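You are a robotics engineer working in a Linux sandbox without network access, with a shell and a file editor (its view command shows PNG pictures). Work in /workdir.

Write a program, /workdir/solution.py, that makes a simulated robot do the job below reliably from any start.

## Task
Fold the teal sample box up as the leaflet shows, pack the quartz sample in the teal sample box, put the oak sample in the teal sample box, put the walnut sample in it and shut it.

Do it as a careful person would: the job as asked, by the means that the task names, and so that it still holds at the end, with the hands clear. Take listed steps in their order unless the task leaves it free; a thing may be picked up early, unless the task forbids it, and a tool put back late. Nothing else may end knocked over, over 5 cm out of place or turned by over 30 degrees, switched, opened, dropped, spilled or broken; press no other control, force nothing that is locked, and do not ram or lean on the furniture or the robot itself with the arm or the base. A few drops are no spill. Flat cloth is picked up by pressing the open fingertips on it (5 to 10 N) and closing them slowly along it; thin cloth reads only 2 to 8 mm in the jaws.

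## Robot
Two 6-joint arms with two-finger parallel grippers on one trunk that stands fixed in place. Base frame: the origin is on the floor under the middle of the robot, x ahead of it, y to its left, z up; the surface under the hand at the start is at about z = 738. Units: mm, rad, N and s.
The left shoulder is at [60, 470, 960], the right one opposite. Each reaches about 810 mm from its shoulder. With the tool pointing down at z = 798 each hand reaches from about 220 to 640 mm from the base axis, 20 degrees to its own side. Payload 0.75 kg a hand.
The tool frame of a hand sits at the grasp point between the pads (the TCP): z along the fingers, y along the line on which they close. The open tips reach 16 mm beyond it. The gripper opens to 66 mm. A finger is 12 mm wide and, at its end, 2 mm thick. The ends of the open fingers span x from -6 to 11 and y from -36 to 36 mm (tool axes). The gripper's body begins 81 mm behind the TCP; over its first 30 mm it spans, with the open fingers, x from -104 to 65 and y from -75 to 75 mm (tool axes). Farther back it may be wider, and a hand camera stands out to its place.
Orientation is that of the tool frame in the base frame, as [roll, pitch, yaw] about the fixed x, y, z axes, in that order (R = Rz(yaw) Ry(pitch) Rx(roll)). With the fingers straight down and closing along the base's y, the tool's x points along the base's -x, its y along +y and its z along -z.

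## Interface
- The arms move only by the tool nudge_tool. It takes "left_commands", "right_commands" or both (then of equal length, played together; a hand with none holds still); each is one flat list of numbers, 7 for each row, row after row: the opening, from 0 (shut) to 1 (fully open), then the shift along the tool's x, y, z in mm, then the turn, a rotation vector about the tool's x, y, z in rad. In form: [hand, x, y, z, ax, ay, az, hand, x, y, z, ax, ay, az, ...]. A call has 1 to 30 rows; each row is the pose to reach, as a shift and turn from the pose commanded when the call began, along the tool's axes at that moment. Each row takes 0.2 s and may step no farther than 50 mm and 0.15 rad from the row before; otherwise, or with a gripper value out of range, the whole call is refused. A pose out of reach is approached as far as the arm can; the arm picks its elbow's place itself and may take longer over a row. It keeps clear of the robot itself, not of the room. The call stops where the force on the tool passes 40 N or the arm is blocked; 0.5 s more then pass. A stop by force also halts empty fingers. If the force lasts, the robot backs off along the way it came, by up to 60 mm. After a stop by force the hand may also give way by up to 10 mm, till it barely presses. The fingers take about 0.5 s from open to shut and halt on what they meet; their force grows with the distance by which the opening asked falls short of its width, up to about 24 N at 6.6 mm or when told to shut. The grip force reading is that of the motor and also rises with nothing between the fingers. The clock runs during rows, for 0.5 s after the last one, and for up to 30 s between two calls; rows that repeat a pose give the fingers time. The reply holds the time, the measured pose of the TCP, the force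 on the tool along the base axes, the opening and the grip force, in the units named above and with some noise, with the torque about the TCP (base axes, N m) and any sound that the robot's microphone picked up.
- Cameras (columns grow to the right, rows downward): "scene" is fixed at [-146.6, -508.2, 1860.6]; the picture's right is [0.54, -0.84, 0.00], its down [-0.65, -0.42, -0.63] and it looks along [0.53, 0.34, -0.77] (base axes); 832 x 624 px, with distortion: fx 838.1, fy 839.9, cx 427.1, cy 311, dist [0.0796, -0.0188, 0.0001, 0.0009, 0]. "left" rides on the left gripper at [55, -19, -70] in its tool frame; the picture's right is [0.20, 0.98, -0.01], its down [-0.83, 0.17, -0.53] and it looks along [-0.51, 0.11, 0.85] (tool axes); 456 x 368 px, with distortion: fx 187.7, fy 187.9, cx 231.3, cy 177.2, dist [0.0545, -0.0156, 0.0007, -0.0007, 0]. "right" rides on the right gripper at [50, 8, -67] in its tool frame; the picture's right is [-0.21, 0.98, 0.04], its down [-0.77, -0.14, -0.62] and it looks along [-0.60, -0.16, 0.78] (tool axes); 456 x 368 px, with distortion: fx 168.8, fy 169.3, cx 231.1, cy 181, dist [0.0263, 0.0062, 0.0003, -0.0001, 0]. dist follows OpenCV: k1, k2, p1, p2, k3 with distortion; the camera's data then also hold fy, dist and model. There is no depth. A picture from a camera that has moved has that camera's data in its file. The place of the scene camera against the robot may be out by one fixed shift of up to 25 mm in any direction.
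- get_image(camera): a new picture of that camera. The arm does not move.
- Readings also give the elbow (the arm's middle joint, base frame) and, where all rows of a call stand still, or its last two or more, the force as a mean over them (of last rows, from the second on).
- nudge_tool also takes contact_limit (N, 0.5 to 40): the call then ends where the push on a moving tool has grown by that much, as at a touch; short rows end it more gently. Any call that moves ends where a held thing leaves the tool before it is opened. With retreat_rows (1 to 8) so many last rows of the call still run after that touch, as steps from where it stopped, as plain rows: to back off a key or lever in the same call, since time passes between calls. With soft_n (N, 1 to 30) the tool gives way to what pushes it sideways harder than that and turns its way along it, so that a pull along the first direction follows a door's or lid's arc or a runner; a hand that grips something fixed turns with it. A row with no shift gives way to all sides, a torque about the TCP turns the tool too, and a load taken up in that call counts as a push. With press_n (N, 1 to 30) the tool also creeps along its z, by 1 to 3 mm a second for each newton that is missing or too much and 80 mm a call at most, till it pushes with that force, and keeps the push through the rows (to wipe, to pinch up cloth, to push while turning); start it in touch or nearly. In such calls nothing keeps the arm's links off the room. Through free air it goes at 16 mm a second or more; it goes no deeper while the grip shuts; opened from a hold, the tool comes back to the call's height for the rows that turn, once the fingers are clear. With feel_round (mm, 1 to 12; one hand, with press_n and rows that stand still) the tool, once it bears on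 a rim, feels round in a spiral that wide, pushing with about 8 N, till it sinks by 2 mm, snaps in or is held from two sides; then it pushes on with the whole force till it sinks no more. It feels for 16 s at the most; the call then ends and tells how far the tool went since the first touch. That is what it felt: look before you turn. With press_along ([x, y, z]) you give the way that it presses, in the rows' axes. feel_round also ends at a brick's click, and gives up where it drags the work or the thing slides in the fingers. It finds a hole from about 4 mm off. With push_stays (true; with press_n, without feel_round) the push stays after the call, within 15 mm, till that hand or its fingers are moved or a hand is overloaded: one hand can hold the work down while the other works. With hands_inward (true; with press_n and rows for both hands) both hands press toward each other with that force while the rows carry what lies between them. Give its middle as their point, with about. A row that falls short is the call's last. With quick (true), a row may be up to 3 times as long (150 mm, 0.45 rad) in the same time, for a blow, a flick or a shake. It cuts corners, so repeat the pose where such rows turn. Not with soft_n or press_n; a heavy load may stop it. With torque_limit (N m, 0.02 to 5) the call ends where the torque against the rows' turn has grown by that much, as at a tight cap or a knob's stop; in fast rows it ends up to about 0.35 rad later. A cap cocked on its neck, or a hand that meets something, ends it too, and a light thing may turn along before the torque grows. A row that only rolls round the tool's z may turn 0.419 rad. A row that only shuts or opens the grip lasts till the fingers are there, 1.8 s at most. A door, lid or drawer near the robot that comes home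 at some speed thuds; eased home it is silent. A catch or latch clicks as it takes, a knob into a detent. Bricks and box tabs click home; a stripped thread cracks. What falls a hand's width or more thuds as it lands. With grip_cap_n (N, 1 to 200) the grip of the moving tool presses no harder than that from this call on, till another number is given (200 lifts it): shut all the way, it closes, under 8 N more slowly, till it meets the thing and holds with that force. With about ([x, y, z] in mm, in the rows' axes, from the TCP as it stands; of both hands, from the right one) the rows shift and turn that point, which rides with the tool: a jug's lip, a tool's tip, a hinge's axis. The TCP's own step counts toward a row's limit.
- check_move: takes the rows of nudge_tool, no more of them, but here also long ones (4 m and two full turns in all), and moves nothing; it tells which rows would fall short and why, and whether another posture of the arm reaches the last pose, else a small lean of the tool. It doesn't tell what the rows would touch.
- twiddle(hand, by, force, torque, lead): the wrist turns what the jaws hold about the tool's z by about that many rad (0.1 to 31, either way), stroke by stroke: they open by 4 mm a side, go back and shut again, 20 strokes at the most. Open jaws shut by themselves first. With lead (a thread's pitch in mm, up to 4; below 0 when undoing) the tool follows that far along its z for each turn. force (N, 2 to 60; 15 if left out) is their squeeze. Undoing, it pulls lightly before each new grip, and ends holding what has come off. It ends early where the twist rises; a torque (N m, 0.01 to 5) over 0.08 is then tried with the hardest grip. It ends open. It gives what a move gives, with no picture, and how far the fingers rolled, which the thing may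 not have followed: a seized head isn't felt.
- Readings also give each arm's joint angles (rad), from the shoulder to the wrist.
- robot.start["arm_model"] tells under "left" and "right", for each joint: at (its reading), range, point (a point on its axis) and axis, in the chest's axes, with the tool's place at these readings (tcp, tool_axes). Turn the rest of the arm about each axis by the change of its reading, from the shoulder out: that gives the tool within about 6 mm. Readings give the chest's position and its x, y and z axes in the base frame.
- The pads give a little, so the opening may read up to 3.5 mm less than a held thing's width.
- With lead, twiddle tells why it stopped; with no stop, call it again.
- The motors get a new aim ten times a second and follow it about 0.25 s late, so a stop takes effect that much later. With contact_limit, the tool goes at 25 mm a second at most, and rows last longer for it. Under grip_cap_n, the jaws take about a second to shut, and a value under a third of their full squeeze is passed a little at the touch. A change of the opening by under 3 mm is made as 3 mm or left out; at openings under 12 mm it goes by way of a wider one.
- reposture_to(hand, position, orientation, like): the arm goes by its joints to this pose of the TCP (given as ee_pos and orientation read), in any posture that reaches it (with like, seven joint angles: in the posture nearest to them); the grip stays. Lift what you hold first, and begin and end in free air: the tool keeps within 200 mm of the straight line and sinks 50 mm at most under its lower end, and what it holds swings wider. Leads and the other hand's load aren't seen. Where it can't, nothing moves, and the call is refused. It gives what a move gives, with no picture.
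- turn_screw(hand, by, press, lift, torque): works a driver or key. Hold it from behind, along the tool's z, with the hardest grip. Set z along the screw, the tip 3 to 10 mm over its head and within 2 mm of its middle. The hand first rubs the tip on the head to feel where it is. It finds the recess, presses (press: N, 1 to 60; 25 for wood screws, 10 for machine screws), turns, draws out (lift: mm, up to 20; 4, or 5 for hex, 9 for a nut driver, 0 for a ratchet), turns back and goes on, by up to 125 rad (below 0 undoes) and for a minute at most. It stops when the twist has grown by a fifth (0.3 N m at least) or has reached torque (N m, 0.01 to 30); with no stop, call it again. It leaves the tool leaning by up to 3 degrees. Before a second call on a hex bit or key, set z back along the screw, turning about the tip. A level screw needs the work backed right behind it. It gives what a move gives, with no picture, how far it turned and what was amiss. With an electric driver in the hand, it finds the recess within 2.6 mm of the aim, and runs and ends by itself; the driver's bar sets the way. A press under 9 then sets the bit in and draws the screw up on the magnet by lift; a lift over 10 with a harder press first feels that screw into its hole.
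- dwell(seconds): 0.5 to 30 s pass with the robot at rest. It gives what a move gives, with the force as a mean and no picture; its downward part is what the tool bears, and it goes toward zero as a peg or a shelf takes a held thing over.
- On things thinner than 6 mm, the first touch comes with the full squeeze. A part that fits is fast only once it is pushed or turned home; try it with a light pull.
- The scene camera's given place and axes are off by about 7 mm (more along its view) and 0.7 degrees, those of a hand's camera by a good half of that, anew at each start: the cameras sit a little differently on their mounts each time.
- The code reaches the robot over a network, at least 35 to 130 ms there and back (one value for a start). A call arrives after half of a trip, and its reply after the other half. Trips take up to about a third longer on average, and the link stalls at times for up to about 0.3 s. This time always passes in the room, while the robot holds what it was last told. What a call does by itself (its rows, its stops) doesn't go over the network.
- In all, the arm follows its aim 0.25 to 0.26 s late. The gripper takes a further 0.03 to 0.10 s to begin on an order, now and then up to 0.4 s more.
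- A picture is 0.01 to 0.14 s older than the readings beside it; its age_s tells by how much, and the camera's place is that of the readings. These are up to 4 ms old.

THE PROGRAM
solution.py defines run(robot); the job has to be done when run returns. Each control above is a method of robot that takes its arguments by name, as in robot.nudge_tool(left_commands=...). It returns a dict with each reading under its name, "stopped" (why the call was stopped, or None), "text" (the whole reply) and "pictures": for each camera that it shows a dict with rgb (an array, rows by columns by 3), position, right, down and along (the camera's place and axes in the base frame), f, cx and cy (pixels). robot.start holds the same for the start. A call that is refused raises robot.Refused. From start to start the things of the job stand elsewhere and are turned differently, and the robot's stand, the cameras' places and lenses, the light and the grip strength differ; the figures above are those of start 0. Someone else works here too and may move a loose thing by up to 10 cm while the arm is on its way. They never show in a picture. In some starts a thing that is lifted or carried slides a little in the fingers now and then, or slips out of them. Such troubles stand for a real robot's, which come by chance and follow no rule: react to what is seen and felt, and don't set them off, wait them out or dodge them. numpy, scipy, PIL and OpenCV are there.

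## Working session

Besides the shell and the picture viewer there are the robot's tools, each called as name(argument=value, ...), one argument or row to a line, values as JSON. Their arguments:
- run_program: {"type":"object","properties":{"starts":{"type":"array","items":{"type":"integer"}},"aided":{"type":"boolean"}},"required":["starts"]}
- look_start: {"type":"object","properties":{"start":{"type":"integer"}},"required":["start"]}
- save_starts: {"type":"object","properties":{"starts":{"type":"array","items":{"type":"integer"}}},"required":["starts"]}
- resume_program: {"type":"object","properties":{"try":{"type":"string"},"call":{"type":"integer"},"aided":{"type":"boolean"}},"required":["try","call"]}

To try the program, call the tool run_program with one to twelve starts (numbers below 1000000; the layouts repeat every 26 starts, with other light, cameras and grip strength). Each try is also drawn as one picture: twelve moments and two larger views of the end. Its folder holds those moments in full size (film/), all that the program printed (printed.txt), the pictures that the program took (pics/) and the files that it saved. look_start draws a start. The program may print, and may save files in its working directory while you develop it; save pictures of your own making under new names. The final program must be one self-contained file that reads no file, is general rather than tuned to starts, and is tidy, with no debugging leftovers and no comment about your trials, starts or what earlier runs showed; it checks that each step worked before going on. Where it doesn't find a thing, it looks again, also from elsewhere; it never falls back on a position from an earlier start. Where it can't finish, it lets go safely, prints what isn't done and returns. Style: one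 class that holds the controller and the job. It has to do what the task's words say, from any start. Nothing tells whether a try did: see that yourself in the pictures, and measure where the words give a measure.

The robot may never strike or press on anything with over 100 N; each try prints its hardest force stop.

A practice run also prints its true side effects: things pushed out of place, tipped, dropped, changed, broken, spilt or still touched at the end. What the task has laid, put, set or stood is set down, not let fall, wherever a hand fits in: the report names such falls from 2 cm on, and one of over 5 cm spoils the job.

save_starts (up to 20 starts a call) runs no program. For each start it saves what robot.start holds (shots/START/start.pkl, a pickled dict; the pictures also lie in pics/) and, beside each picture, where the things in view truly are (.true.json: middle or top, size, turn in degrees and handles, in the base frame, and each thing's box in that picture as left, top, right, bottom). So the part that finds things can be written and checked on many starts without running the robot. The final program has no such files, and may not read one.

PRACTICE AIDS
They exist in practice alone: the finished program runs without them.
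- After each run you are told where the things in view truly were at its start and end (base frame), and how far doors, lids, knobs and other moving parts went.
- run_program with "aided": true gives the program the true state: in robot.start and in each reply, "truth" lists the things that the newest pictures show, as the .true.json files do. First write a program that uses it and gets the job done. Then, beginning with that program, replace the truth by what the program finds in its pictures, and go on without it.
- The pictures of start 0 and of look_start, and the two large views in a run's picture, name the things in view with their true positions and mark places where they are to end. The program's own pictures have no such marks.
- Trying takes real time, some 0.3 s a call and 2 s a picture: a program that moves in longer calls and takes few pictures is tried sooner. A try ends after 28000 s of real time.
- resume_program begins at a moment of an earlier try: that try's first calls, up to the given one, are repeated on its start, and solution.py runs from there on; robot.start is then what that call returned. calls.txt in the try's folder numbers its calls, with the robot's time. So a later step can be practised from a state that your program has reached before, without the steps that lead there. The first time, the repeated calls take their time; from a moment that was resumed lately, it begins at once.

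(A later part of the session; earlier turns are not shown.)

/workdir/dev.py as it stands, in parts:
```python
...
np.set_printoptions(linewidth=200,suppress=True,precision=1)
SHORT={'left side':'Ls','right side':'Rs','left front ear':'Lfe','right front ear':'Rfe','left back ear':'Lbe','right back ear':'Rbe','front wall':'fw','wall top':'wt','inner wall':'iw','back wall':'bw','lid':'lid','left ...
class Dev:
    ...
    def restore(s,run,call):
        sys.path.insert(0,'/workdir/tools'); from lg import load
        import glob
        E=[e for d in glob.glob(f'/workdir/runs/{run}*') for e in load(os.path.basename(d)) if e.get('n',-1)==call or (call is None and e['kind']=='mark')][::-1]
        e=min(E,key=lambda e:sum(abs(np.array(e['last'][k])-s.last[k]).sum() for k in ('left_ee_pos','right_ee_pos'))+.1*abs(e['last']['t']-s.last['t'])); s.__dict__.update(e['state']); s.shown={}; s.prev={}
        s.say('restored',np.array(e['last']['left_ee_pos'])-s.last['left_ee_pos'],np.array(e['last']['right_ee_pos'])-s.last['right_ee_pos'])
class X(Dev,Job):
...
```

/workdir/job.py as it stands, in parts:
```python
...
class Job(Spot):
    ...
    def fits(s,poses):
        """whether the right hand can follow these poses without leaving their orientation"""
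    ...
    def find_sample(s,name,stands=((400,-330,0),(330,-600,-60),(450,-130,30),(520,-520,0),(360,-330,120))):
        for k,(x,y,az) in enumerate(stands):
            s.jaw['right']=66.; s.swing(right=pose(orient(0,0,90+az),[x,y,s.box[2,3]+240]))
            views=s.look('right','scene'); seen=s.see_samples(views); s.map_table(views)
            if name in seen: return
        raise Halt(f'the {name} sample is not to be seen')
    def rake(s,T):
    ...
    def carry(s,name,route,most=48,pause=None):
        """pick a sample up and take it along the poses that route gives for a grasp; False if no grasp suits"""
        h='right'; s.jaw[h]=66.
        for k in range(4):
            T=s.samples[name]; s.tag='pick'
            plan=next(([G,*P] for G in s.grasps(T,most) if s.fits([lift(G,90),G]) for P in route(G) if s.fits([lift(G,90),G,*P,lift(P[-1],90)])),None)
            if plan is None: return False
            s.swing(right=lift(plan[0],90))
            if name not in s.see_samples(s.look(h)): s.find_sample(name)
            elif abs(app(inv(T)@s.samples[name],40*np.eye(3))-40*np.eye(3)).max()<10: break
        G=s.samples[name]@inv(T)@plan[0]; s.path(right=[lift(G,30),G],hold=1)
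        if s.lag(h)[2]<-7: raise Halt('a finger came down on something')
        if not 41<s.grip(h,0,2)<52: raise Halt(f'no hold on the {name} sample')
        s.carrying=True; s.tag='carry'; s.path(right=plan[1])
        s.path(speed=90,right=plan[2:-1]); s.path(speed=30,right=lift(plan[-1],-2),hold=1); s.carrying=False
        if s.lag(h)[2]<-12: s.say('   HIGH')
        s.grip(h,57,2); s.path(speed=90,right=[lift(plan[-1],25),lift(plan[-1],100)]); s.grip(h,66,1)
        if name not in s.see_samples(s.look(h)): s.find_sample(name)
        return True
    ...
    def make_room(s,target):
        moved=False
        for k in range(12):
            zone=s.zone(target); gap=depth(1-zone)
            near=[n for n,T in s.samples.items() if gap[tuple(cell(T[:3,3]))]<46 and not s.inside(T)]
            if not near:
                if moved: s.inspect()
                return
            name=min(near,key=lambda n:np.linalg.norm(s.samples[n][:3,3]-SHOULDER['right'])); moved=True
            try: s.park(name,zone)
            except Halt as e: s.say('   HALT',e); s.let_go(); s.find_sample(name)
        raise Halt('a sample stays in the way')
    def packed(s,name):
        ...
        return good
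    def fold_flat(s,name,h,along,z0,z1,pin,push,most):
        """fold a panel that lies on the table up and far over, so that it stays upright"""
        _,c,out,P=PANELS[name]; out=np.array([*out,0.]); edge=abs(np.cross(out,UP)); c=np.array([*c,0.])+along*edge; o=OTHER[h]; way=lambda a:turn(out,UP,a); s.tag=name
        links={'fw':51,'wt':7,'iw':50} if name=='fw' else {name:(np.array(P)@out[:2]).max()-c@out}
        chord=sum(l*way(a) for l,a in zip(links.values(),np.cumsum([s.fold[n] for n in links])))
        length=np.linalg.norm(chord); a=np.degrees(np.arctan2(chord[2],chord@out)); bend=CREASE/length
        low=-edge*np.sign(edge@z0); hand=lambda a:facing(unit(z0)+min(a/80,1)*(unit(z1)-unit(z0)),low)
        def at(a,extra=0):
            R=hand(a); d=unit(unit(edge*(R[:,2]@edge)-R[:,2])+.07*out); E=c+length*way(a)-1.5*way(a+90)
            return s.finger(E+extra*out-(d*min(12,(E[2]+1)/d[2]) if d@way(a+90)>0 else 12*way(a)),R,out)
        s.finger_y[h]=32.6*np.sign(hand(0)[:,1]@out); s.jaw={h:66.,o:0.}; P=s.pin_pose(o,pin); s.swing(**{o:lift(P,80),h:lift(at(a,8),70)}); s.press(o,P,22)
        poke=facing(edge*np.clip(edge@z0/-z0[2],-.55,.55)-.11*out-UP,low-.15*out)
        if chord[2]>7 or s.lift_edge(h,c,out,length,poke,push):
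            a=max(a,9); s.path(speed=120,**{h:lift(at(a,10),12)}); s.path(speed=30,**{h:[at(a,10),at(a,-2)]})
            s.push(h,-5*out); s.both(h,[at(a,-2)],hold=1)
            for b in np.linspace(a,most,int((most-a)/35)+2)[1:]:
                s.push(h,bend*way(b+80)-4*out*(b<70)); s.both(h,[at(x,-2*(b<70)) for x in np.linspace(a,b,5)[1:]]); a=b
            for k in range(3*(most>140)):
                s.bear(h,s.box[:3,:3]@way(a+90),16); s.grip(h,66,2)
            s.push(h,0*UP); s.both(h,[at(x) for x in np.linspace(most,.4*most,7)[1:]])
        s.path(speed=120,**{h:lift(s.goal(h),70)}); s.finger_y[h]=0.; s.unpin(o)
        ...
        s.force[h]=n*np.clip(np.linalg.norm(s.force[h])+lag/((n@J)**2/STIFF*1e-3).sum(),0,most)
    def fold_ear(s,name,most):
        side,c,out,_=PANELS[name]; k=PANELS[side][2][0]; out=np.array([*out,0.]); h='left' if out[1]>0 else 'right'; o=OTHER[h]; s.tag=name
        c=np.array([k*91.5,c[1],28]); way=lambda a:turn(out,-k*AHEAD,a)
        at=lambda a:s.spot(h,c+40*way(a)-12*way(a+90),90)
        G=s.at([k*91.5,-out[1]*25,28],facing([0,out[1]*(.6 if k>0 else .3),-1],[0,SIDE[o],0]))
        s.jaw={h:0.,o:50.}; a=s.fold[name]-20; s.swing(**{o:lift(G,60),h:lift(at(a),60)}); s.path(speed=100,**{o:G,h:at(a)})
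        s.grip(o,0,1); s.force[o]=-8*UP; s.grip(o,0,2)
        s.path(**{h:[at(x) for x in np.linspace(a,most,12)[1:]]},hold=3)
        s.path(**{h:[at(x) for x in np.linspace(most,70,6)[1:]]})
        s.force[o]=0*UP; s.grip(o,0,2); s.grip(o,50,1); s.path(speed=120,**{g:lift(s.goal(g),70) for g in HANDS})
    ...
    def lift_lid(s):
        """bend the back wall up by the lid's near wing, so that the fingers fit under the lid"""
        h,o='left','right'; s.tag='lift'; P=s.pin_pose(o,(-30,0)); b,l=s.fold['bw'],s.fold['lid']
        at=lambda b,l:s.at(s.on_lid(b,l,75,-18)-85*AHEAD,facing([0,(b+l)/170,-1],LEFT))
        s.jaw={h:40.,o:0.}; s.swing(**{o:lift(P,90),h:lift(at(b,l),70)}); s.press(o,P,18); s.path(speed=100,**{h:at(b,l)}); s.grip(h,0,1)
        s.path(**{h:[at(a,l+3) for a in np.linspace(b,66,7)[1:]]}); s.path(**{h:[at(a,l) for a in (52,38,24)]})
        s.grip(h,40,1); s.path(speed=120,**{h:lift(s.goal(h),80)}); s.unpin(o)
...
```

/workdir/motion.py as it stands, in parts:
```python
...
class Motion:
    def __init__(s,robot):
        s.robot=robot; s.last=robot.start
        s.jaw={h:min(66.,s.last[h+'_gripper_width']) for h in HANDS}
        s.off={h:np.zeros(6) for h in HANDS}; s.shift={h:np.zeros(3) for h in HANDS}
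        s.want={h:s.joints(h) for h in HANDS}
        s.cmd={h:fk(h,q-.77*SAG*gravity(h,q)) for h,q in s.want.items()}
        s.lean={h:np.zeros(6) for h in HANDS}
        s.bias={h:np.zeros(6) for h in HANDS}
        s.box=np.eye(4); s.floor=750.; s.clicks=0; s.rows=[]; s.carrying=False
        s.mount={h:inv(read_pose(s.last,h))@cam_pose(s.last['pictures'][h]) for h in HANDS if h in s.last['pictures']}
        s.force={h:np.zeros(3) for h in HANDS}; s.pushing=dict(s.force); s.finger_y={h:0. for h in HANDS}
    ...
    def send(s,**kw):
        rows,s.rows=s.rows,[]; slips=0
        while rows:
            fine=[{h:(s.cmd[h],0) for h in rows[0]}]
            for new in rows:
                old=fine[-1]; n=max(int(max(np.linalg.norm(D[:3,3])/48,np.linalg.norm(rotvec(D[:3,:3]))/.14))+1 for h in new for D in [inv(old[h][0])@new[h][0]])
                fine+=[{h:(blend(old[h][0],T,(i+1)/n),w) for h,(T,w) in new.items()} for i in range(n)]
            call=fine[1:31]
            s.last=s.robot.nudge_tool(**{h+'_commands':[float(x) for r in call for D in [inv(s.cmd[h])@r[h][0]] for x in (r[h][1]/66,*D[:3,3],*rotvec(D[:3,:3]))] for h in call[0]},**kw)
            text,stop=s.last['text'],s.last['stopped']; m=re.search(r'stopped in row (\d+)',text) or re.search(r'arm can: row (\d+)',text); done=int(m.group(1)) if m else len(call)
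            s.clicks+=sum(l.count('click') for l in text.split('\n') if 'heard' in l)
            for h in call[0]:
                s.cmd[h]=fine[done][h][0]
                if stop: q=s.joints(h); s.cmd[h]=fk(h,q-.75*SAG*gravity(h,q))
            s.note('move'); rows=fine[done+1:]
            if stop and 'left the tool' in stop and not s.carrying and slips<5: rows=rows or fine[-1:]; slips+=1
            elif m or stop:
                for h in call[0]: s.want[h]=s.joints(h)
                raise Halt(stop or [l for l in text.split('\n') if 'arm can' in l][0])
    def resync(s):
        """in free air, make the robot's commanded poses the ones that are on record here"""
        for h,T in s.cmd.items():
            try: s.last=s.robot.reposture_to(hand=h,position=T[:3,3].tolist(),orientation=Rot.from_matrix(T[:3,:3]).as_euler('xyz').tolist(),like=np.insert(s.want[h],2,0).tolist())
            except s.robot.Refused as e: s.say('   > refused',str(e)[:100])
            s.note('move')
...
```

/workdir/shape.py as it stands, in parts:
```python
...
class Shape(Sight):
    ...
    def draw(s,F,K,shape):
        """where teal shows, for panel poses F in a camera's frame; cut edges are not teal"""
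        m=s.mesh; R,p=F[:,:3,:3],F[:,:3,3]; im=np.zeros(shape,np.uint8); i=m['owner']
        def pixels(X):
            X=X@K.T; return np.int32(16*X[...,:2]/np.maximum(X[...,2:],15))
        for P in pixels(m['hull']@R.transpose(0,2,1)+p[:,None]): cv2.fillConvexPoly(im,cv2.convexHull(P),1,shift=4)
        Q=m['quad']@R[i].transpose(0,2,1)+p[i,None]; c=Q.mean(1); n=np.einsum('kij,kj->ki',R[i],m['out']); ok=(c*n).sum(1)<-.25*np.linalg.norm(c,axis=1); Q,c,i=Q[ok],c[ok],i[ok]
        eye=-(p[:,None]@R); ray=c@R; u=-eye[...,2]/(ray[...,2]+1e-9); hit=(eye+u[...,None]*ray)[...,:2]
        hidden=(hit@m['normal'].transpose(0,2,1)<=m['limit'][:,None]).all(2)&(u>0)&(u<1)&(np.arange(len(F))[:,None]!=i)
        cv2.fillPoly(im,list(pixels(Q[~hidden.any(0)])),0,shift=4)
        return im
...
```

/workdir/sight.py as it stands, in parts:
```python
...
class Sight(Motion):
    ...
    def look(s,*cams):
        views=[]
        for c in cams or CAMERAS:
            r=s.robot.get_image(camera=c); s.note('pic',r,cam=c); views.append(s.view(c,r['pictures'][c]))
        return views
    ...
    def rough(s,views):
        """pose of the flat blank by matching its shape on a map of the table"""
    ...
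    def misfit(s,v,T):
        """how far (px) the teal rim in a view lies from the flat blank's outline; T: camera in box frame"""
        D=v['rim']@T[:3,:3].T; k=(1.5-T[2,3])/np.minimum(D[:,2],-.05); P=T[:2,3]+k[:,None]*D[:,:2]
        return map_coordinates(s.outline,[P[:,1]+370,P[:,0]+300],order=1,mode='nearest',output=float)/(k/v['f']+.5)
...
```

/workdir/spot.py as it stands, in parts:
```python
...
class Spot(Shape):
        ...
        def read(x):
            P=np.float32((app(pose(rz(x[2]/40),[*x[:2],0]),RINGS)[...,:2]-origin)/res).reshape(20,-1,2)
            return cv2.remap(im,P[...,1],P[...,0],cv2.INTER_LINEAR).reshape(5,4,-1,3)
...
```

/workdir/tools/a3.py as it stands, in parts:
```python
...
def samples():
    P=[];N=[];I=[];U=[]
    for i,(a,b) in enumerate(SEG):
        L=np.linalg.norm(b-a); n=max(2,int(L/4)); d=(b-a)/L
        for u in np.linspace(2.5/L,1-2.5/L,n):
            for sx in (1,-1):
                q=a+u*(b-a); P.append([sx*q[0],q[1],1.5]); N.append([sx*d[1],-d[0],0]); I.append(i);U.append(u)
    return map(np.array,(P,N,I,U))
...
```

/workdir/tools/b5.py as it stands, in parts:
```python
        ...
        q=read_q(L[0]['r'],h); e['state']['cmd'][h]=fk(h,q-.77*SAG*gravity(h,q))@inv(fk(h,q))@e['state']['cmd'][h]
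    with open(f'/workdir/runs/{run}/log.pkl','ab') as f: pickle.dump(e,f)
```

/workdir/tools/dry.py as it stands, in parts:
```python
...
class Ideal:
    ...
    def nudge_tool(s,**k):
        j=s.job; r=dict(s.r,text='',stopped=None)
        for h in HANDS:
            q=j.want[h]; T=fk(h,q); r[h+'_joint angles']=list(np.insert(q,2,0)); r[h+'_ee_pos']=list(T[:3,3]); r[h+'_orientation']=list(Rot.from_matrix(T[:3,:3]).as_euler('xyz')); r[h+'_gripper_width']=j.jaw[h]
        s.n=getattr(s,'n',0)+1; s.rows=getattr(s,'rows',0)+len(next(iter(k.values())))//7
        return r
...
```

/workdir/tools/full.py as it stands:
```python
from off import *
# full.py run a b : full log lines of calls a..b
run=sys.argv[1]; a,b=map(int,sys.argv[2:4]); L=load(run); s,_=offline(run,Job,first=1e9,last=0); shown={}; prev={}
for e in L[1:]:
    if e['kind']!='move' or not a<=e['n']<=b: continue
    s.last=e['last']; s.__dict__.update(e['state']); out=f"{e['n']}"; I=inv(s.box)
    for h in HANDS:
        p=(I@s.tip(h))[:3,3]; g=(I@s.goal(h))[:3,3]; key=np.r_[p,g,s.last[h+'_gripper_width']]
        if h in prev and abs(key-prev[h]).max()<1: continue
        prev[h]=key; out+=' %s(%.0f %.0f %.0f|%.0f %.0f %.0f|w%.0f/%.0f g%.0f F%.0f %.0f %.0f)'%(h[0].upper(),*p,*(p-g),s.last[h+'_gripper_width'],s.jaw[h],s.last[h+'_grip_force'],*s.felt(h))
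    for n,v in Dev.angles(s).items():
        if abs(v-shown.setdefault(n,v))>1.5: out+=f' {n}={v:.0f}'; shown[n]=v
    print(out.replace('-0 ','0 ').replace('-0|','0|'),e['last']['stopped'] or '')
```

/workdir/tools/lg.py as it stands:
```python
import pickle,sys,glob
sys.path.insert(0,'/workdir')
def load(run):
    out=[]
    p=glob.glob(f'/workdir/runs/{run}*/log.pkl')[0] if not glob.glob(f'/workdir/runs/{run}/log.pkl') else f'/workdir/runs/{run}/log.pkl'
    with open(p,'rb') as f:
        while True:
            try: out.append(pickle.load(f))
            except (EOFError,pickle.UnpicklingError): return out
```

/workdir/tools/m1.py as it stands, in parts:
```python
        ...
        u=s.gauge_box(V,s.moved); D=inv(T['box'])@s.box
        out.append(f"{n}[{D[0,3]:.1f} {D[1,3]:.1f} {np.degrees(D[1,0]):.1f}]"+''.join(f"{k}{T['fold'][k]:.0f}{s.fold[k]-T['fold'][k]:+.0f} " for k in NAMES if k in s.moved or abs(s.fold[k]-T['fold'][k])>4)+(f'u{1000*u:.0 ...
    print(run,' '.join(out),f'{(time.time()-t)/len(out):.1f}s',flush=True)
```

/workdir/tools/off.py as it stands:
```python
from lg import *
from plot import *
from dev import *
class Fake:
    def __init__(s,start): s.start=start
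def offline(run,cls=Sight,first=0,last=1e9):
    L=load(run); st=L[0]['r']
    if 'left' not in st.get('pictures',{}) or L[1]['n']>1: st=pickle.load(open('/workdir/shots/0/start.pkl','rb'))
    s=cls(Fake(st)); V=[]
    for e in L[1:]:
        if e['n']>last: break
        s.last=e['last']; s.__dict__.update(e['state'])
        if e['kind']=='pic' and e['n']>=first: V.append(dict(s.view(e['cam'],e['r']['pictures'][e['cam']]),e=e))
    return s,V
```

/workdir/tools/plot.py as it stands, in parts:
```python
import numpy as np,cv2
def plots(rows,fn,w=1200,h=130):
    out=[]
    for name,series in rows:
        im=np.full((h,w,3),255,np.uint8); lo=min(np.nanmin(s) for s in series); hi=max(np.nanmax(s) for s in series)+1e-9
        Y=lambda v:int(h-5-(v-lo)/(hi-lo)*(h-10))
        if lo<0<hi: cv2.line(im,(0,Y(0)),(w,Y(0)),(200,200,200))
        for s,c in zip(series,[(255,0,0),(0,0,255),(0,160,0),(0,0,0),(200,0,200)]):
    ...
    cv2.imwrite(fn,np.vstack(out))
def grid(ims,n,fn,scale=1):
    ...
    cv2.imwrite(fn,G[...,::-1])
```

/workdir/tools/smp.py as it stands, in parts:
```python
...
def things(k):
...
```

View /workdir/runs/083_start18/film.png

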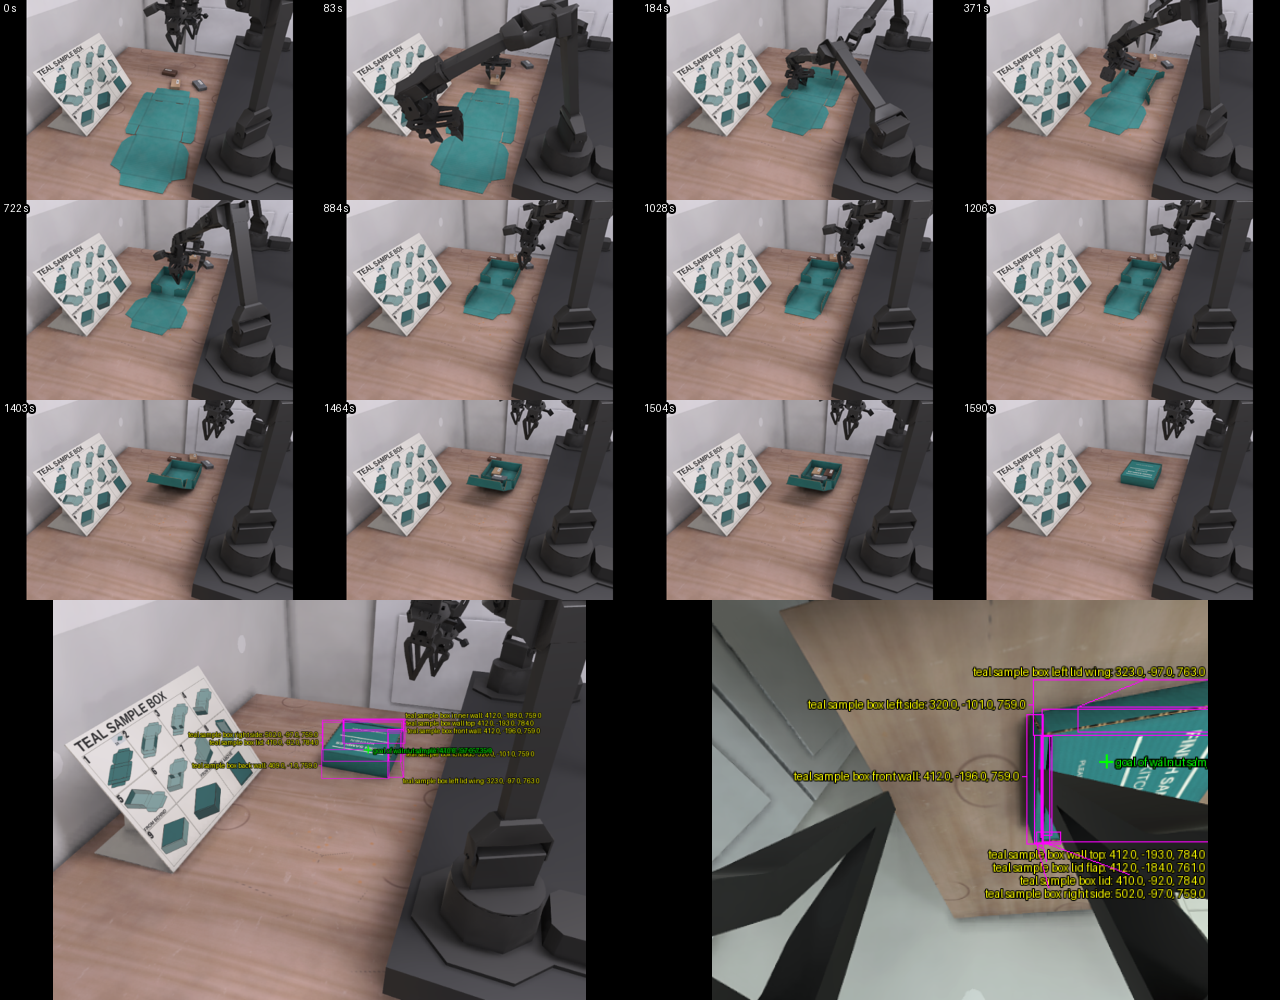

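```bash
cd /workdir/tools && python3 full.py 083_start18 594 600; python3 full.py 083_start18 749 758; grep -n table ../runs/08[13]_*/log.txt | awk '{printf "%s %.1f; ", substr($1,9,11),$3}'
```

```text
594 L(-1 350 78|-1 0 0|w66/66 g0 F9 -5 -21) R(0 170 83|0 0 -1|w0/0 g23 F1 2 -1) 
595 R(0 170 16|0 0 0|w0/0 g23 F5 8 -10) 
596 R(0 170 6|0 0 1|w0/0 g22 F6 10 -10) 
597 R(1 171 5|1 1 0|w0/0 g23 F4 6 -30) 
598 L(4 349 6|0 0 10|w66/66 g1 F1 0 -3) stopped in row 9 (left hand): the force on the tool passed its limit at 40 N (the readings are from after the stop); the commanded pose is now the measured one
599 L(4 349 6|0 0 0|w66/66 g1 F7 -5 -11) R(12 182 29|12 12 24|w25/25 g0 F0 1 -19) 
600 L(6 350 141|1 1 1|w66/66 g0 F-3 1 8) 
749 L(-1 350 78|-1 0 -1|w66/66 g0 F6 -3 -15) R(1 170 83|1 0 -1|w0/0 g25 F6 10 -8) 
750 R(1 170 17|1 0 1|w0/0 g26 F1 2 -4) 
751 R(0 169 6|0 -1 1|w0/0 g26 F4 7 -7) 
752 
753 L(6 349 6|2 0 10|w66/66 g0 F21 -12 -43) 
754 L(6 348 5|1 8 1|w66/66 g1 F1 -5 -10) 
755 L(6 343 5|1 3 1|w66/66 g1 F6 -14 -15) 
756 
757 L(5 327 40|0 -9 11|w66/66 g1 F4 -15 -5) flap=52 
758 L(5 356 41|1 0 0|w66/66 g0 F-4 3 7) flap=36 
081_start13 -6.1; 081_start13 -6.6; 081_start13 -6.4; 081_start13 1.1; 081_start18 1.0; 081_start18 0.5; 081_start52 -7.3; 081_start52 0.3; 081_start52 0.0; 081_start52 -0.9; 081_start52 -1.2; 081_start6/ 0.5; 081_start6/ -0.3; 083_start18 -0.8; 083_start18 1.2; 083_start18 -1.0; 
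```

```bash
cd /workdir
cat runs/0[6-8]*/log.txt | grep -o '!.*' | tr '!' '\n' | sed -E 's/[0-9.]+/N/g; s/(left|right) hand/H/g' | cut -c1-200 | sort | uniq -c | sort -rn | head -12
cat > tools/t1.py <<'E'
from off import *
for run in ('081_start6','081_start18','081_start13','081_start52','077_start14','077_start26'):
    s,V=offline(run,Job,0,13); B=s.box
    print(run,round(s.rough(V[:3])[1],2),[round(float(np.mean(abs(s.misfit(v,inv(B)@s.eye(v)))<1.5)),2) for v in V if len(v['rim'])])
for run in ('074_start12','074_start16'):
    print(open(f'/workdir/runs/{run}/log.txt').read().split('   fold')[-1][:200])
for run in ('081_start6','081_start18','081_start52','077_start27'):
  for e in load(run)[1:]:
    if e['kind']=='move' and 'left the tool' in (e['last']['stopped'] or ''): print(run,e['n'],e['state']['tag'],e['last']['stopped'])
E
cd tools; python3 t1.py
```

```text
     66 
     24 stopped in row N (H): the force on the tool passed its limit at N N (the readings are from after the stop); the commanded pose is now the measured one
     20 stopped in row N (H): the arm was blocked (hand on something outside); the commanded pose is now the measured one
      8 heard: click, click
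      5 stopped in row N (H): the held thing left the tool; the commanded pose is now the measured one
      3 H out of reach, approached as far as the arm can: row N (row N: the arm would meet the other arm; short by N mm and N rad)
      3 H out of reach, approached as far as the arm can: row N (row N: the arm can't take that pose from this posture; short by N mm and N rad)
      2 the right wrist leant on something, up to N N
      2 H out of reach, approached as far as the arm can: row N (row N: the arm would meet the other arm; short by N mm and N rad) 
      1 stopped in row N (H): the force on the tool passed its limit at N N (the readings are from after the stop) (hand on the other arm); the commanded pose is now the measured one
081_start6 2.13 [0.89, 0.71, 0.88, 1.0, 0.97, 0.89, 0.75, 0.94, 0.92]
081_start18 2.11 [0.99, 0.97, 1.0, 1.0, 1.0, 1.0, 0.99, 1.0, 0.9]
081_start13 2.15 [0.97, 0.96, 0.86, 1.0, 0.93, 0.91, 0.87, 0.99, 0.95]
081_start52 2.04 [0.98, 0.97, 0.82, 0.2, 0.33, 0.09, 0.17, 0.26, 0.49]
077_start14 2.23 [1.0, 0.97, 0.98, 0.42, 0.14, 0.22, 0.58, 0.41, 0.16]
077_start26 2.19 [0.89, 0.87, 1.0, 0.08, 0.33, 0.19, 0.31, 0.14, 0.5]
 {'fw': 52, 'wt': 57, 'iw': 49, 'Ls': 90, 'Lfe': 89, 'Lbe': -40, 'Rs': 90, 'Rfe': 89, 'Rbe': -32} box [434.2   4.8 746.2] 2.9
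349 MARK
9999 EXC Halt('front') [('run', 7), ('fold_box', 170)]

 {'fw': 52, 'wt': 56, 'iw': 44, 'Ls': 90, 'Lfe': 89, 'Lbe': -41, 'Rs': 90, 'Rfe': 89, 'Rbe': -34} box [426.7 -11.2 741.5] -1.4
261 MARK
9999 EXC Halt('front') [('run', 7), ('fold_box', 170)]
```

```bash
cd /workdir && cat > box.py <<'E'
"""Fold a mailer box from its flat blank, pack three samples in it and shut it.

Lengths are in mm and forces in N. Joint angles are in rad, fold and hand angles in degrees.
The box frame lies in the middle of the box's base: x away from the robot, y toward the lid, z up.

The flat blank serves as the pattern on which the cameras and the arms' joint offsets are calibrated.
Folded card springs back by about half, so each panel is folded well over, measured in the pictures
and folded again until it stays where it belongs.
"""
import itertools
import re

import cv2
import numpy as np
from numpy.linalg import norm
from scipy.ndimage import map_coordinates
from scipy.spatial.transform import Rotation

AHEAD, LEFT, UP = np.eye(3)
LEVEL = AHEAD + LEFT

# The arms.
HANDS = ('left', 'right')
CAMERAS = (*HANDS, 'scene')
OTHER = {'left': 'right', 'right': 'left'}
SIDE = {'left': -1.0, 'right': 1.0}
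SHOULDER = {'left': np.array([60., 470., 960.]), 'right': np.array([60., -470., 960.])}
UPPER_ARM, FOREARM, WRIST_TO_TCP = np.array([59.55, 0., 300.]), 300., 199.7
JOINT_MIN = np.array([-3.054, -1.815, .035, -3.054, -1.832, -3.054])
JOINT_MAX = np.array([3.054, 1.2217, 3.106, 3.054, 2.199, 3.054])
PLAN_MIN = JOINT_MIN + [.05, .05, .5, .1, .05, .06]
PLAN_MAX = JOINT_MAX - [.05, .06, .05, .1, .05, .06]
STIFFNESS = np.array([70., 300., 310., 88., 150., 10.])  # N m per rad
FRICTION = np.array([2.4, 2.3, 7., 2., 3.2, 2.5]) * 1e-3  # rad by which a joint trails its command
LOAD_FRICTION = np.array([0, 1.64, 0, 0, 1, 0]) * 1e-3  # the same, per N m of weight
SAG = np.array([0, 2.4, 2.2, 8.5, 4.3, 0]) * 1e-3  # rad per N m of weight
FINGERTIP = np.array([4., 0., 16.])
FINGER_CORNERS = np.array([[8.7, 32.6, 16.], [8.7, -32.6, 16.]])
BODY_BALLS = [[0, y, -102, 29] for y in (-54, -20, 20, 54)] + [[-77, 0, -115, 40], [0, 0, -150, 38], [0, 0, -200, 40]]
FINGER_BALLS = [[12, 13, -60, 16], [-12, 13, -60, 16], [0, 10, -35, 16], [1, 7, -15, 11], [2, 3, 3, 6]]
PLATFORM_FRONT, PLATFORM_TOP = 185., 833.
OPEN = 66.


def mirrored(half):
    return half + [(-x, y) for x, y in half[::-1]]


def blank_panels():
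    """Each panel's parent, a point on its crease, its direction from the crease and its outline."""
    panels = {
        'base': (None, 0 * LEFT, 0 * LEFT, mirrored([(91.5, -96.5), (91.5, 96.6)])),
        'front wall': ('base', -96.5 * LEFT, -LEFT, mirrored([(92.5, -147.5), (92.5, -96.5)])),
        'wall top': ('front wall', -147.5 * LEFT, -LEFT, mirrored([(89, -154.5), (89, -147.5)])),
        'inner wall': ('wall top', -154.5 * LEFT, -LEFT, mirrored(
            [(33, -204.5), (34, -207.4), (66, -207.4), (67, -204.5), (85.6, -204.5), (88.5, -154.5)])),
        'back wall': ('base', 96.6 * LEFT, LEFT, mirrored([(90.5, 96.6), (90.5, 147.7)])),
        'lid': ('back wall', 147.7 * LEFT, LEFT, mirrored([(87, 147.7), (87, 330.7)])),
        'flap': ('lid', 330.7 * LEFT, LEFT, mirrored([(80.9, 330.7), (69.1, 373)]))}
    for side, k in (('near ', -1), ('far ', 1)):
        for name, parent, crease, out, outline in (
                ('side', 'base', 91.5, k * AHEAD, [(91.5, -93), (142.5, -93), (142.5, 93), (91.5, 93)]),
                ('front ear', side + 'side', 93, -LEFT,
                 [(94.3, -153.2), (131, -153), (140.4, -133.7), (140.6, -93), (94.3, -93)]),
                ('back ear', side + 'side', 93, LEFT,
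                 [(94.3, 93), (140.6, 93), (140, 132.5), (130.5, 151.3), (94.3, 151.6)]),
                ('wing', 'lid', 87, k * AHEAD,
                 [(87, 154), (99.8, 158.2), (111.2, 169.8), (120.1, 184), (128, 200), (128, 306.8), (87, 323)])):
            panels[side + name] = parent, crease * out, out, [(k * x, y) for x, y in outline][::k]
    return panels


# The box.
PANELS = blank_panels()
FRONT, BACK = ('front wall', 'wall top'), ('back wall', 'lid')
CREASE_MOMENT = 230.  # N mm at which a long crease yields
TRAY_PLACE, LID_PLACE = (419., 0.), (415., -105.)  # where both hands reach the tray, and the lid
# To fold a panel that lies flat: the hand, its place along the crease, the fingers' direction at first and
# at last, the spot that the other hand pins, and the push against the panel's edge.
FLAT_FOLDS = {
    'near side': ('right', 5, (.22, .25, -.95), (0, .25, -1), (45, 18), 14),
    'far side': ('right', -60, (-.23, .62, -.75), (0, .6, -.8), (-55, -48), 19),
    'front wall': ('right', 0, (.15, .25, -.95), (0, .3, -.95), (0, 50), 9),
    'far wing': ('left', 212, (-.24, -.4, -.9), (0, -.35, -.95), (-45, 195), 15),
    'near wing': ('right', 212, (.22, .35, -.92), (0, .35, -.95), (40, 222), 12),
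    'flap': ('left', 0, (.3, -.24, -.92), (.2, 0, -1), (0, 170), 14)}

# The samples, in their order, each with its place and turn in the box.
SLOTS = {'quartz': (0, 38, 0), 'oak': (35, -34, 90), 'walnut': (-35, -34, 90)}
TINTS = {'quartz': (.45, .46, .48), 'oak': (.76, .66, .52), 'walnut': (.41, .32, .27)}  # against the label
SAMPLE_CORNERS = np.array([[x, y, 0] for x in (-40, 40) for y in (-24, 24)])
SAMPLE_TOP = 18.5
LABEL = np.array([12.3, -10.8, 0])

# The map of the table.
AREA, CELL = ((150, 820), (-850, 500)), 5.
GRID = np.stack(np.meshgrid(*[np.arange(*span, CELL) for span in AREA], indexing='ij'), -1)


def unit(v):
    return np.asarray(v, float) / norm(v)


def rot_x(a):
    c, s = np.cos(a), np.sin(a)
    return np.array([[1, 0, 0], [0, c, -s], [0, s, c]])


def rot_y(a):
    c, s = np.cos(a), np.sin(a)
    return np.array([[c, 0, s], [0, 1, 0], [-s, 0, c]])


def rot_z(a):
    c, s = np.cos(a), np.sin(a)
    return np.array([[c, -s, 0], [s, c, 0], [0, 0, 1]])


def rotvec(R):
    return Rotation.from_matrix(R).as_rotvec()


def rotmat(v):
    return Rotation.from_rotvec(v).as_matrix()


def pose(R, p):
    T = np.eye(4)
    T[:3, :3], T[:3, 3] = R, p
    return T


def shifted(p):
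    return pose(np.eye(3), p)


def lift(T, z):
    return shifted(z * UP) @ T


def inv(T):
    return pose(T[:3, :3].T, -T[:3, :3].T @ T[:3, 3])


def apply(T, points):
    return np.asarray(points, float) @ T[:3, :3].T + T[:3, 3]


def blend(A, B, u):
    return pose(A[:3, :3] @ rotmat(u * rotvec(A[:3, :3].T @ B[:3, :3])), A[:3, 3] + u * (B[:3, 3] - A[:3, 3]))


def strides(A, B, mm, rad):
    """How many steps of this size lie between two poses."""
    return max(norm(B[:3, 3] - A[:3, 3]) / mm, norm(rotvec(A[:3, :3].T @ B[:3, :3])) / rad)


def turned(a, b, degrees):
    """The direction a, turned toward b."""
    return np.cos(np.radians(degrees)) * a + np.sin(np.radians(degrees)) * b


def tilted(azimuth, tilt, closing):
    """Fingers that close along the azimuth 'closing' and are then tilted from straight down toward 'azimuth'."""
    return rotmat(np.radians(tilt) * turned(-LEFT, AHEAD, azimuth)) @ rot_z(np.radians(closing - 90)) @ rot_y(np.pi)


def facing(along, edge):
    """Fingers that point one way, with their inner faces along the direction 'edge'."""
    z = unit(along)
    y = unit(np.cross(z, edge))
    return np.c_[np.cross(y, z), y, z]


def chain(hand, q):
    """The tool's pose, and a point on each joint's axis and these axes."""
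    side, shoulder = SIDE[hand], SHOULDER[hand]
    R0 = rot_z(side * q[0])
    R1 = R0 @ rot_y(q[1])
    R2 = R1 @ rot_y(q[2])
    R3 = R2 @ rot_z(side * q[3])
    R4 = R3 @ rot_y(q[4])
    R5 = R4 @ rot_z(side * q[5])
    elbow = shoulder + R1 @ UPPER_ARM
    wrist = elbow + FOREARM * R2[:, 2]
    points = np.array([shoulder, shoulder, elbow, wrist, wrist, wrist])
    axes = np.array([side * UP, R0[:, 1], R0[:, 1], side * R2[:, 2], R3[:, 1], side * R4[:, 2]])
    return pose(R5, wrist + WRIST_TO_TCP * R5[:, 2]), points, axes


def forward(hand, q):
    return chain(hand, q)[0]


def jacobian(hand, q, point=(0, 0, 0)):
    T, points, axes = chain(hand, q)
    return np.vstack([np.cross(axes, apply(T, point) - points).T, axes.T])


def postures(hand, T):
    """The joint angles for a tool pose, with the wrist bent either way."""
    side, upper, knee = SIDE[hand], norm(UPPER_ARM), np.arctan2(UPPER_ARM[0], UPPER_ARM[2])
    wrist = T[:3, 3] - WRIST_TO_TCP * T[:3, 2] - SHOULDER[hand]
    yaw = np.arctan2(wrist[1], wrist[0])
    bend = np.arccos(np.clip((wrist @ wrist - upper ** 2 - FOREARM ** 2) / (2 * upper * FOREARM), -1, 1))
    pitch = np.arctan2(norm(wrist[:2]), wrist[2]) - np.arctan2(FOREARM * np.sin(bend), upper + FOREARM * np.cos(bend))
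    M = (rot_z(yaw) @ rot_y(pitch + bend)).T @ T[:3, :3]
    return [np.array([side * yaw, pitch - knee, bend + knee, side * np.arctan2(k * M[1, 2], k * M[0, 2]),
                      k * np.arccos(np.clip(M[2, 2], -1, 1)), side * np.arctan2(k * M[2, 1], -k * M[2, 0])])
            for k in (1, -1)]


def gravity(hand, q):
    """The torque of the arm's weight at each joint (N m)."""
    T, P, axes = chain(hand, q)
    links = ((1, .79, P[1] + .7 * (P[2] - P[1])), (2, .74, P[2] + .62 * (P[3] - P[2])),
             (5, .85, apply(T, [-4, 0, -105])))
    return sum(mass * 9.81e-3 * (np.cross(centre - P, -UP) * axes).sum(1) * (np.arange(6) <= joint)
               for joint, mass, centre in links)


def within_reach(hand, T):
    """A pose in free air, drawn toward the shoulder as far as the arm's length asks."""
    wrist = T[:3, 3] - 215 * T[:3, 2] - SHOULDER[hand]
    return shifted(-wrist * max(0, 1 - 560 / norm(wrist))) @ T


def camera_pose(picture):
    u, _, v = np.linalg.svd(np.array([picture['right'], picture['down'], picture['along']], float).T)
    return pose(u @ v, picture['position'])


def lens(view):
    return np.array([[view['f'], 0, view['cx']], [0, view['fy'], view['cy']], [0, 0, 1]]), np.array(view['dist'], float)


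def project(view, points):
    """The pixels of points given in the camera's axes."""
    x, y = (points[..., i] / np.maximum(points[..., 2], 1e-3) for i in (0, 1))
    k1, k2, p1, p2, k3 = view['dist']
    r2, a, b = np.minimum(x * x + y * y, 3.5), np.clip(x, -2, 2), np.clip(y, -2, 2)
    radial = 1 + r2 * (k1 + r2 * (k2 + r2 * k3))
    return np.stack([view['cx'] + view['f'] * (x * radial + 2 * p1 * a * b + p2 * (r2 + 2 * a * a)),
                     view['cy'] + view['fy'] * (y * radial + 2 * p2 * a * b + p1 * (r2 + 2 * b * b))], -1)


def tealness(rgb):
    return (rgb[..., 1] + .4 * rgb[..., 2] - 1.4 * rgb[..., 0]) / (rgb.sum(-1) + 30)


def blur(image, sigma):
    return cv2.GaussianBlur(np.float32(image), (0, 0), sigma)


def grow(image, size):
    return cv2.dilate(np.float32(image), np.ones((size, size)))


def morph(image, kind, size):
    return cv2.morphologyEx(image, kind, np.ones((size, size)))


def descend(residuals, x, spread, scales):
    """Robust least squares with a prior on x; one step for each scale, beyond which a residual counts little."""
    for scale in scales:
        r = residuals(x)
        J = np.array([residuals(x + .2 * e) - residuals(x - .2 * e) for e in np.eye(len(x))]).T / .4
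        weight = 1 / (1 + (r / scale) ** 2) ** 2 / (4 * scale ** 2)
        x = x - np.linalg.solve(J.T @ (J * weight[:, None]) + np.diag(1 / spread ** 2),
                                J.T @ (weight * r) + x / spread ** 2)
    return x


def panel_poses(fold):
    """Each panel's move from its place in the flat blank. The two creases of the wall top bend alike."""
    poses = {'base': np.eye(4)}
    for name, (parent, crease, out, _) in list(PANELS.items())[1:]:
        a = np.radians(fold['wall top' if name == 'inner wall' else name])
        R = rot_y(-a * out[0]) if out[0] else rot_x(a * out[1])
        poses[name] = poses[parent] @ pose(R, crease - R @ crease)
    return np.array(list(poses.values()))


def on_lid(wall, lid, r, outside=2):
    """The point at r from the lid's crease, for these folds of the back wall and the lid."""
    return (PANELS['back wall'][1] + 51 * turned(LEFT, UP, wall) + r * turned(LEFT, UP, wall + lid)
            + outside * turned(LEFT, UP, wall + lid - 90))


def on_front(wall, roll, r, outside=0):
    """The point at r from the inner wall's crease, for these folds of the front wall and the wall top."""
    return PANELS['front wall'][1] + sum(length * turned(-LEFT, UP, wall + a) for length, a in (
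        (51, 0), (7, roll), (r, 2 * roll), (outside, 2 * roll - 90)))


def border(a, b):
    """Points along the four sides of a rectangle with the half sizes a and b."""
    u = np.linspace(-.85, .85, 14)[:, None]
    return np.array([k * a * AHEAD + u * b * LEFT for k in (1, -1)] + [u * a * AHEAD + k * b * LEFT for k in (1, -1)])


def cell(points):
    index = np.round((np.asarray(points)[..., :2] - GRID[0, 0]) / CELL)
    return np.int32(np.clip(index, 0, np.array(GRID.shape[:2]) - 1))


def hull_cells(points):
    cells = np.zeros(GRID.shape[:2], np.uint8)
    return cv2.fillConvexPoly(cells, cv2.convexHull(cell(points)[:, ::-1].copy()), 1) > 0


def depth(cells):
    """How far each cell lies inside an area."""
    return CELL * cv2.distanceTransform(np.uint8(cells), cv2.DIST_L2, 0)


class BoxPacker:
    """The controller of both arms, and the job. A step that goes wrong raises RuntimeError."""

    def __init__(self, robot):
        self.robot, self.last = robot, robot.start
        self.mount = {}
        for hand in HANDS:
            R = Rotation.from_euler('xyz', self.last[hand + '_orientation']).as_matrix()
            self.mount[hand] = inv(pose(R, self.last[hand + '_ee_pos'])) @ camera_pose(self.last['pictures'][hand])
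        # Per camera: its shift, its turn (mrad) and the bias of its edges (px); for a hand also the offsets of
        # the joints (mrad) and the shift of the shoulder.
        self.cal = {'scene': np.zeros(7), 'left': np.zeros(16), 'right': np.zeros(16)}
        self.want = {hand: self.joints(hand) for hand in HANDS}  # where the joints are meant to be
        self.cmd = {hand: self.resting_command(hand) for hand in HANDS}  # the poses last commanded
        self.lean = {hand: np.zeros(6) for hand in HANDS}  # which way each joint's friction is loaded
        self.jaw = {hand: min(OPEN, self.width(hand)) for hand in HANDS}
        self.finger_y = dict.fromkeys(HANDS, 0.)  # where across the jaws the working fingertip is
        self.force = {hand: np.zeros(3) for hand in HANDS}  # what that fingertip is to exert
        self.pushing = dict(self.force)  # how far the commands have got toward that
        self.rows, self.carrying, self.clicks = [], False, 0
        self.box = shifted(740 * UP)
        self.fold = dict.fromkeys(PANELS, 0.)
        self.samples = {}
        self.table = np.zeros(GRID.shape[:2], bool)
        self.inset = 0  # how much farther from the robot the table's edge makes it work
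        self.outline = self.outline_distances()
        self.mesh = self.panel_mesh()

    # ------------------------------------------------------------------ the arms

    def joints(self, hand):
        """The measured joint angles, refined by the finer reading of the tool's position."""
        q = np.delete(self.last[hand + '_joint angles'], 2)
        J = jacobian(hand, q)[:3]
        miss = self.last[hand + '_ee_pos'] - forward(hand, q)[:3, 3]
        return q + J.T @ np.linalg.solve(J @ J.T + 1e4 * np.eye(3), miss)

    def width(self, hand):
        return self.last[hand + '_gripper_width']

    def resting_command(self, hand):
        q = self.joints(hand)
        return forward(hand, q - .76 * SAG * gravity(hand, q))

    def arm(self, hand, q):
        """The chain as it truly stands for these joint readings."""
        offsets, shift = self.cal[hand][7:13] * 1e-3, self.cal[hand][13:]
        T, points, axes = chain(hand, q + offsets)
        return shifted(shift) @ T, points + shift, axes

    def tip(self, hand):
        return self.arm(hand, self.joints(hand))[0] @ shifted(FINGERTIP)

    def goal(self, hand):
        return self.arm(hand, self.want[hand])[0] @ shifted(FINGERTIP)

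    def lag(self, hand):
        """How far the working fingertip is short of its goal, along the box's axes."""
        point = self.finger_y[hand] * LEFT
        return (apply(self.goal(hand), point) - apply(self.tip(hand), point)) @ self.box[:3, :3]

    def leverage(self, hand, q):
        return jacobian(hand, q + self.cal[hand][7:13] * 1e-3, FINGERTIP + self.finger_y[hand] * LEFT)[:3]

    def balls(self, hand, q):
        """Spheres that wrap the hand and forearm: their centres and radii, and the last joint that moves each."""
        T, P, _ = self.arm(hand, q)
        fingers = [[x, k * (self.jaw[hand] / 2 + y), z, r] for k in (1, -1) for x, y, z, r in FINGER_BALLS]
        balls = np.array([*BODY_BALLS, [*self.mount[hand][:3, 3] - 8 * UP, 17], *fingers])
        centres = np.vstack([apply(T, balls[:, :3]), [P[3] + u * (P[2] - P[3]) for u in (.15, .3, .5)]])
        return centres, np.r_[balls[:, 3], [34] * 3], np.r_[[5] * len(balls), [2] * 3]

    def gaps(self, centres, radii, other):
        """Clearances from the robot's platform, the table and the other arm, and the ways in which they grow."""
        away = np.maximum(centres - [PLATFORM_FRONT, 0, PLATFORM_TOP], 1e-3) * (AHEAD + UP)
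        yield norm(away, axis=1) - radii - 10, away / norm(away, axis=1, keepdims=True)
        yield np.where(radii > 16, centres[:, 2] - radii - self.box[2, 3] - 8, 99), np.tile(UP, (len(radii), 1))
        if other is not None:
            gap = norm(centres[:, None] - other[0], axis=2) - radii[:, None] - other[1] - 10
            away = centres - other[0][gap.argmin(1)]
            yield gap.min(1), away / norm(away, axis=1, keepdims=True)

    def solve(self, hand, T, near, other, stay):
        """Joints for a tip pose, with the orientation giving way to limits and obstacles; also both misses."""
        q, work = near.copy(), self.finger_y[hand] * LEFT
        for step in range(40):
            F, points, axes = self.arm(hand, q)
            tip, over = apply(F, FINGERTIP + work), np.clip(q, PLAN_MIN, PLAN_MAX) - q
            miss, twist = apply(T, work) - tip, rotvec(T[:3, :3] @ F[:3, :3].T)
            J = [3 * np.cross(axes, tip - points).T, 25 * axes.T, stay * np.eye(6), np.diag(600. * (over != 0))]
            errors, overlap = [3 * miss, 25 * twist, stay * (near - q), 600 * over], 0
            centres, radii, joint = self.balls(hand, q)
            for gap, way in self.gaps(centres, radii, other):
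                for i in np.flatnonzero(gap < 0):
                    J.append(1.5 * np.cross(axes, centres[i] - points) @ way[i] * (np.arange(6) <= joint[i]))
                    errors.append([-1.5 * gap[i]])
                    overlap = max(overlap, -gap[i])
            J = np.vstack(J)
            change = np.linalg.solve(J.T @ J + (20 + 2 * step ** 2) * np.eye(6), J.T @ np.concatenate(errors))
            q = q + change * .25 / max(abs(change).max(), .25)
            if abs(change).max() < 2e-4:
                break
        return q, max(norm(miss), overlap / 3, 100 * abs(over).max()), norm(twist)

    def best_posture(self, hand, T, other):
        offsets = self.cal[hand][7:13] * 1e-3
        options = [self.solve(hand, T, np.clip(q - offsets, PLAN_MIN, PLAN_MAX), other, .3)
                   for q in postures(hand, T @ shifted(-FINGERTIP))]
        q, miss, _ = min(options, key=lambda o: o[1] + 3 * o[2] + .15 * abs(o[0][3]) + .03 * abs(o[0][5]))
        if miss > 2:
            raise RuntimeError(f'the {hand} hand cannot reach {T[:3, 3].round()}')
        return q

    def command(self, hand):
        """The pose to ask for, so that the soft joints come where they are meant to be and push as they should."""
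        q = self.want[hand]
        weight = gravity(hand, q)
        push = self.leverage(hand, q).T @ self.pushing[hand] * 1e-3 / STIFFNESS
        lead = (FRICTION + LOAD_FRICTION * abs(weight)) * self.lean[hand]
        return forward(hand, np.clip(q + lead - SAG * weight + push, JOINT_MIN, JOINT_MAX))

    def play(self, tracks, jaws=None, rate=5, gentle=False, later=False):
        """Run rows of joint angles while the forces change by at most 'rate' a row; 'later' joins the next call."""
        count = len(next(iter(tracks.values())))
        for k in range(count):
            for hand, track in tracks.items():
                step, change = track[k] - self.want[hand], self.force[hand] - self.pushing[hand]
                swap = np.clip(step / .0003, -.17, .17) if gentle else step / .0015
                self.lean[hand] = np.clip(self.lean[hand] + swap, -1, 1)
                self.pushing[hand] = self.pushing[hand] + change / min(count - k, norm(change) // rate + 1)
                self.want[hand] = track[k]
            self.jaw.update({hand: widths[k] for hand, widths in (jaws or {}).items()})
            self.rows.append({hand: (self.command(hand), self.jaw[hand]) for hand in tracks})
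        if not later:
            self.send()

    def call(self, control, **arguments):
        try:
            reply = getattr(self.robot, control)(**arguments)
        except self.robot.Refused as refusal:
            raise RuntimeError(f'{control} was refused: {refusal}') from refusal
        self.clicks += sum(line.count('click') for line in reply['text'].split('\n') if 'heard' in line)
        return reply

    def send(self):
        """Send the waiting rows, cut into steps and calls that the robot takes."""
        rows, self.rows, slips = self.rows, [], 0
        while rows:
            fine = [{hand: (self.cmd[hand], 0) for hand in rows[0]}]
            for new in rows:
                old = fine[-1]
                n = 1 + int(max(strides(old[hand][0], new[hand][0], 48, .14) for hand in new))
                fine += [{hand: (blend(old[hand][0], T, (i + 1) / n), jaw) for hand, (T, jaw) in new.items()}
                         for i in range(n)]
            commands = {hand + '_commands': [] for hand in fine[0]}
            for row in fine[1:31]:
                for hand, (T, jaw) in row.items():
                    D = inv(self.cmd[hand]) @ T
                    commands[hand + '_commands'] += np.r_[np.clip(jaw / OPEN, 0, 1), D[:3, 3], rotvec(D[:3, :3])].tolist()
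            self.last = self.call('nudge_tool', **commands)
            text, stop = self.last['text'], self.last['stopped']
            cut = re.search(r'stopped in row (\d+)', text) or re.search(r'arm can: row (\d+)', text)
            done = int(cut.group(1)) if cut else len(fine[1:31])
            self.cmd.update({hand: T for hand, (T, _) in fine[done].items()})
            rows = fine[done + 1:]
            if stop:
                self.cmd = {hand: self.resting_command(hand) for hand in HANDS}
            if stop and 'left the tool' in stop and not self.carrying and slips < 5:
                # Card that slides out from between the fingers is no mishap.
                both = {hand: (self.command(hand), self.jaw[hand]) for hand in HANDS}
                rows, slips = [{**both, **row} for row in rows or fine[-1:]], slips + 1
            elif stop or cut:
                for hand in HANDS if stop else fine[0]:
                    self.want[hand] = self.joints(hand)
                raise RuntimeError(stop or 'a pose was out of reach')

    def resync(self):
        """In free air, make the robot's commanded poses exactly those that are on record here."""
        for hand, T in self.cmd.items():
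            try:
                self.last = self.call('reposture_to', hand=hand, position=T[:3, 3].tolist(),
                                      orientation=Rotation.from_matrix(T[:3, :3]).as_euler('xyz').tolist(),
                                      like=np.insert(self.want[hand], 2, 0).tolist())
            except RuntimeError as trouble:
                print(trouble)

    def path(self, speed=60, hold=0, jaw=None, rate=5, gentle=False, later=False, **poses):
        """Take the hands that are named along straight lines through tip poses, and rest for 'hold' rows."""
        poses = {hand: [self.goal(hand), *(P if isinstance(P, list) else [P])] for hand, P in poses.items()}
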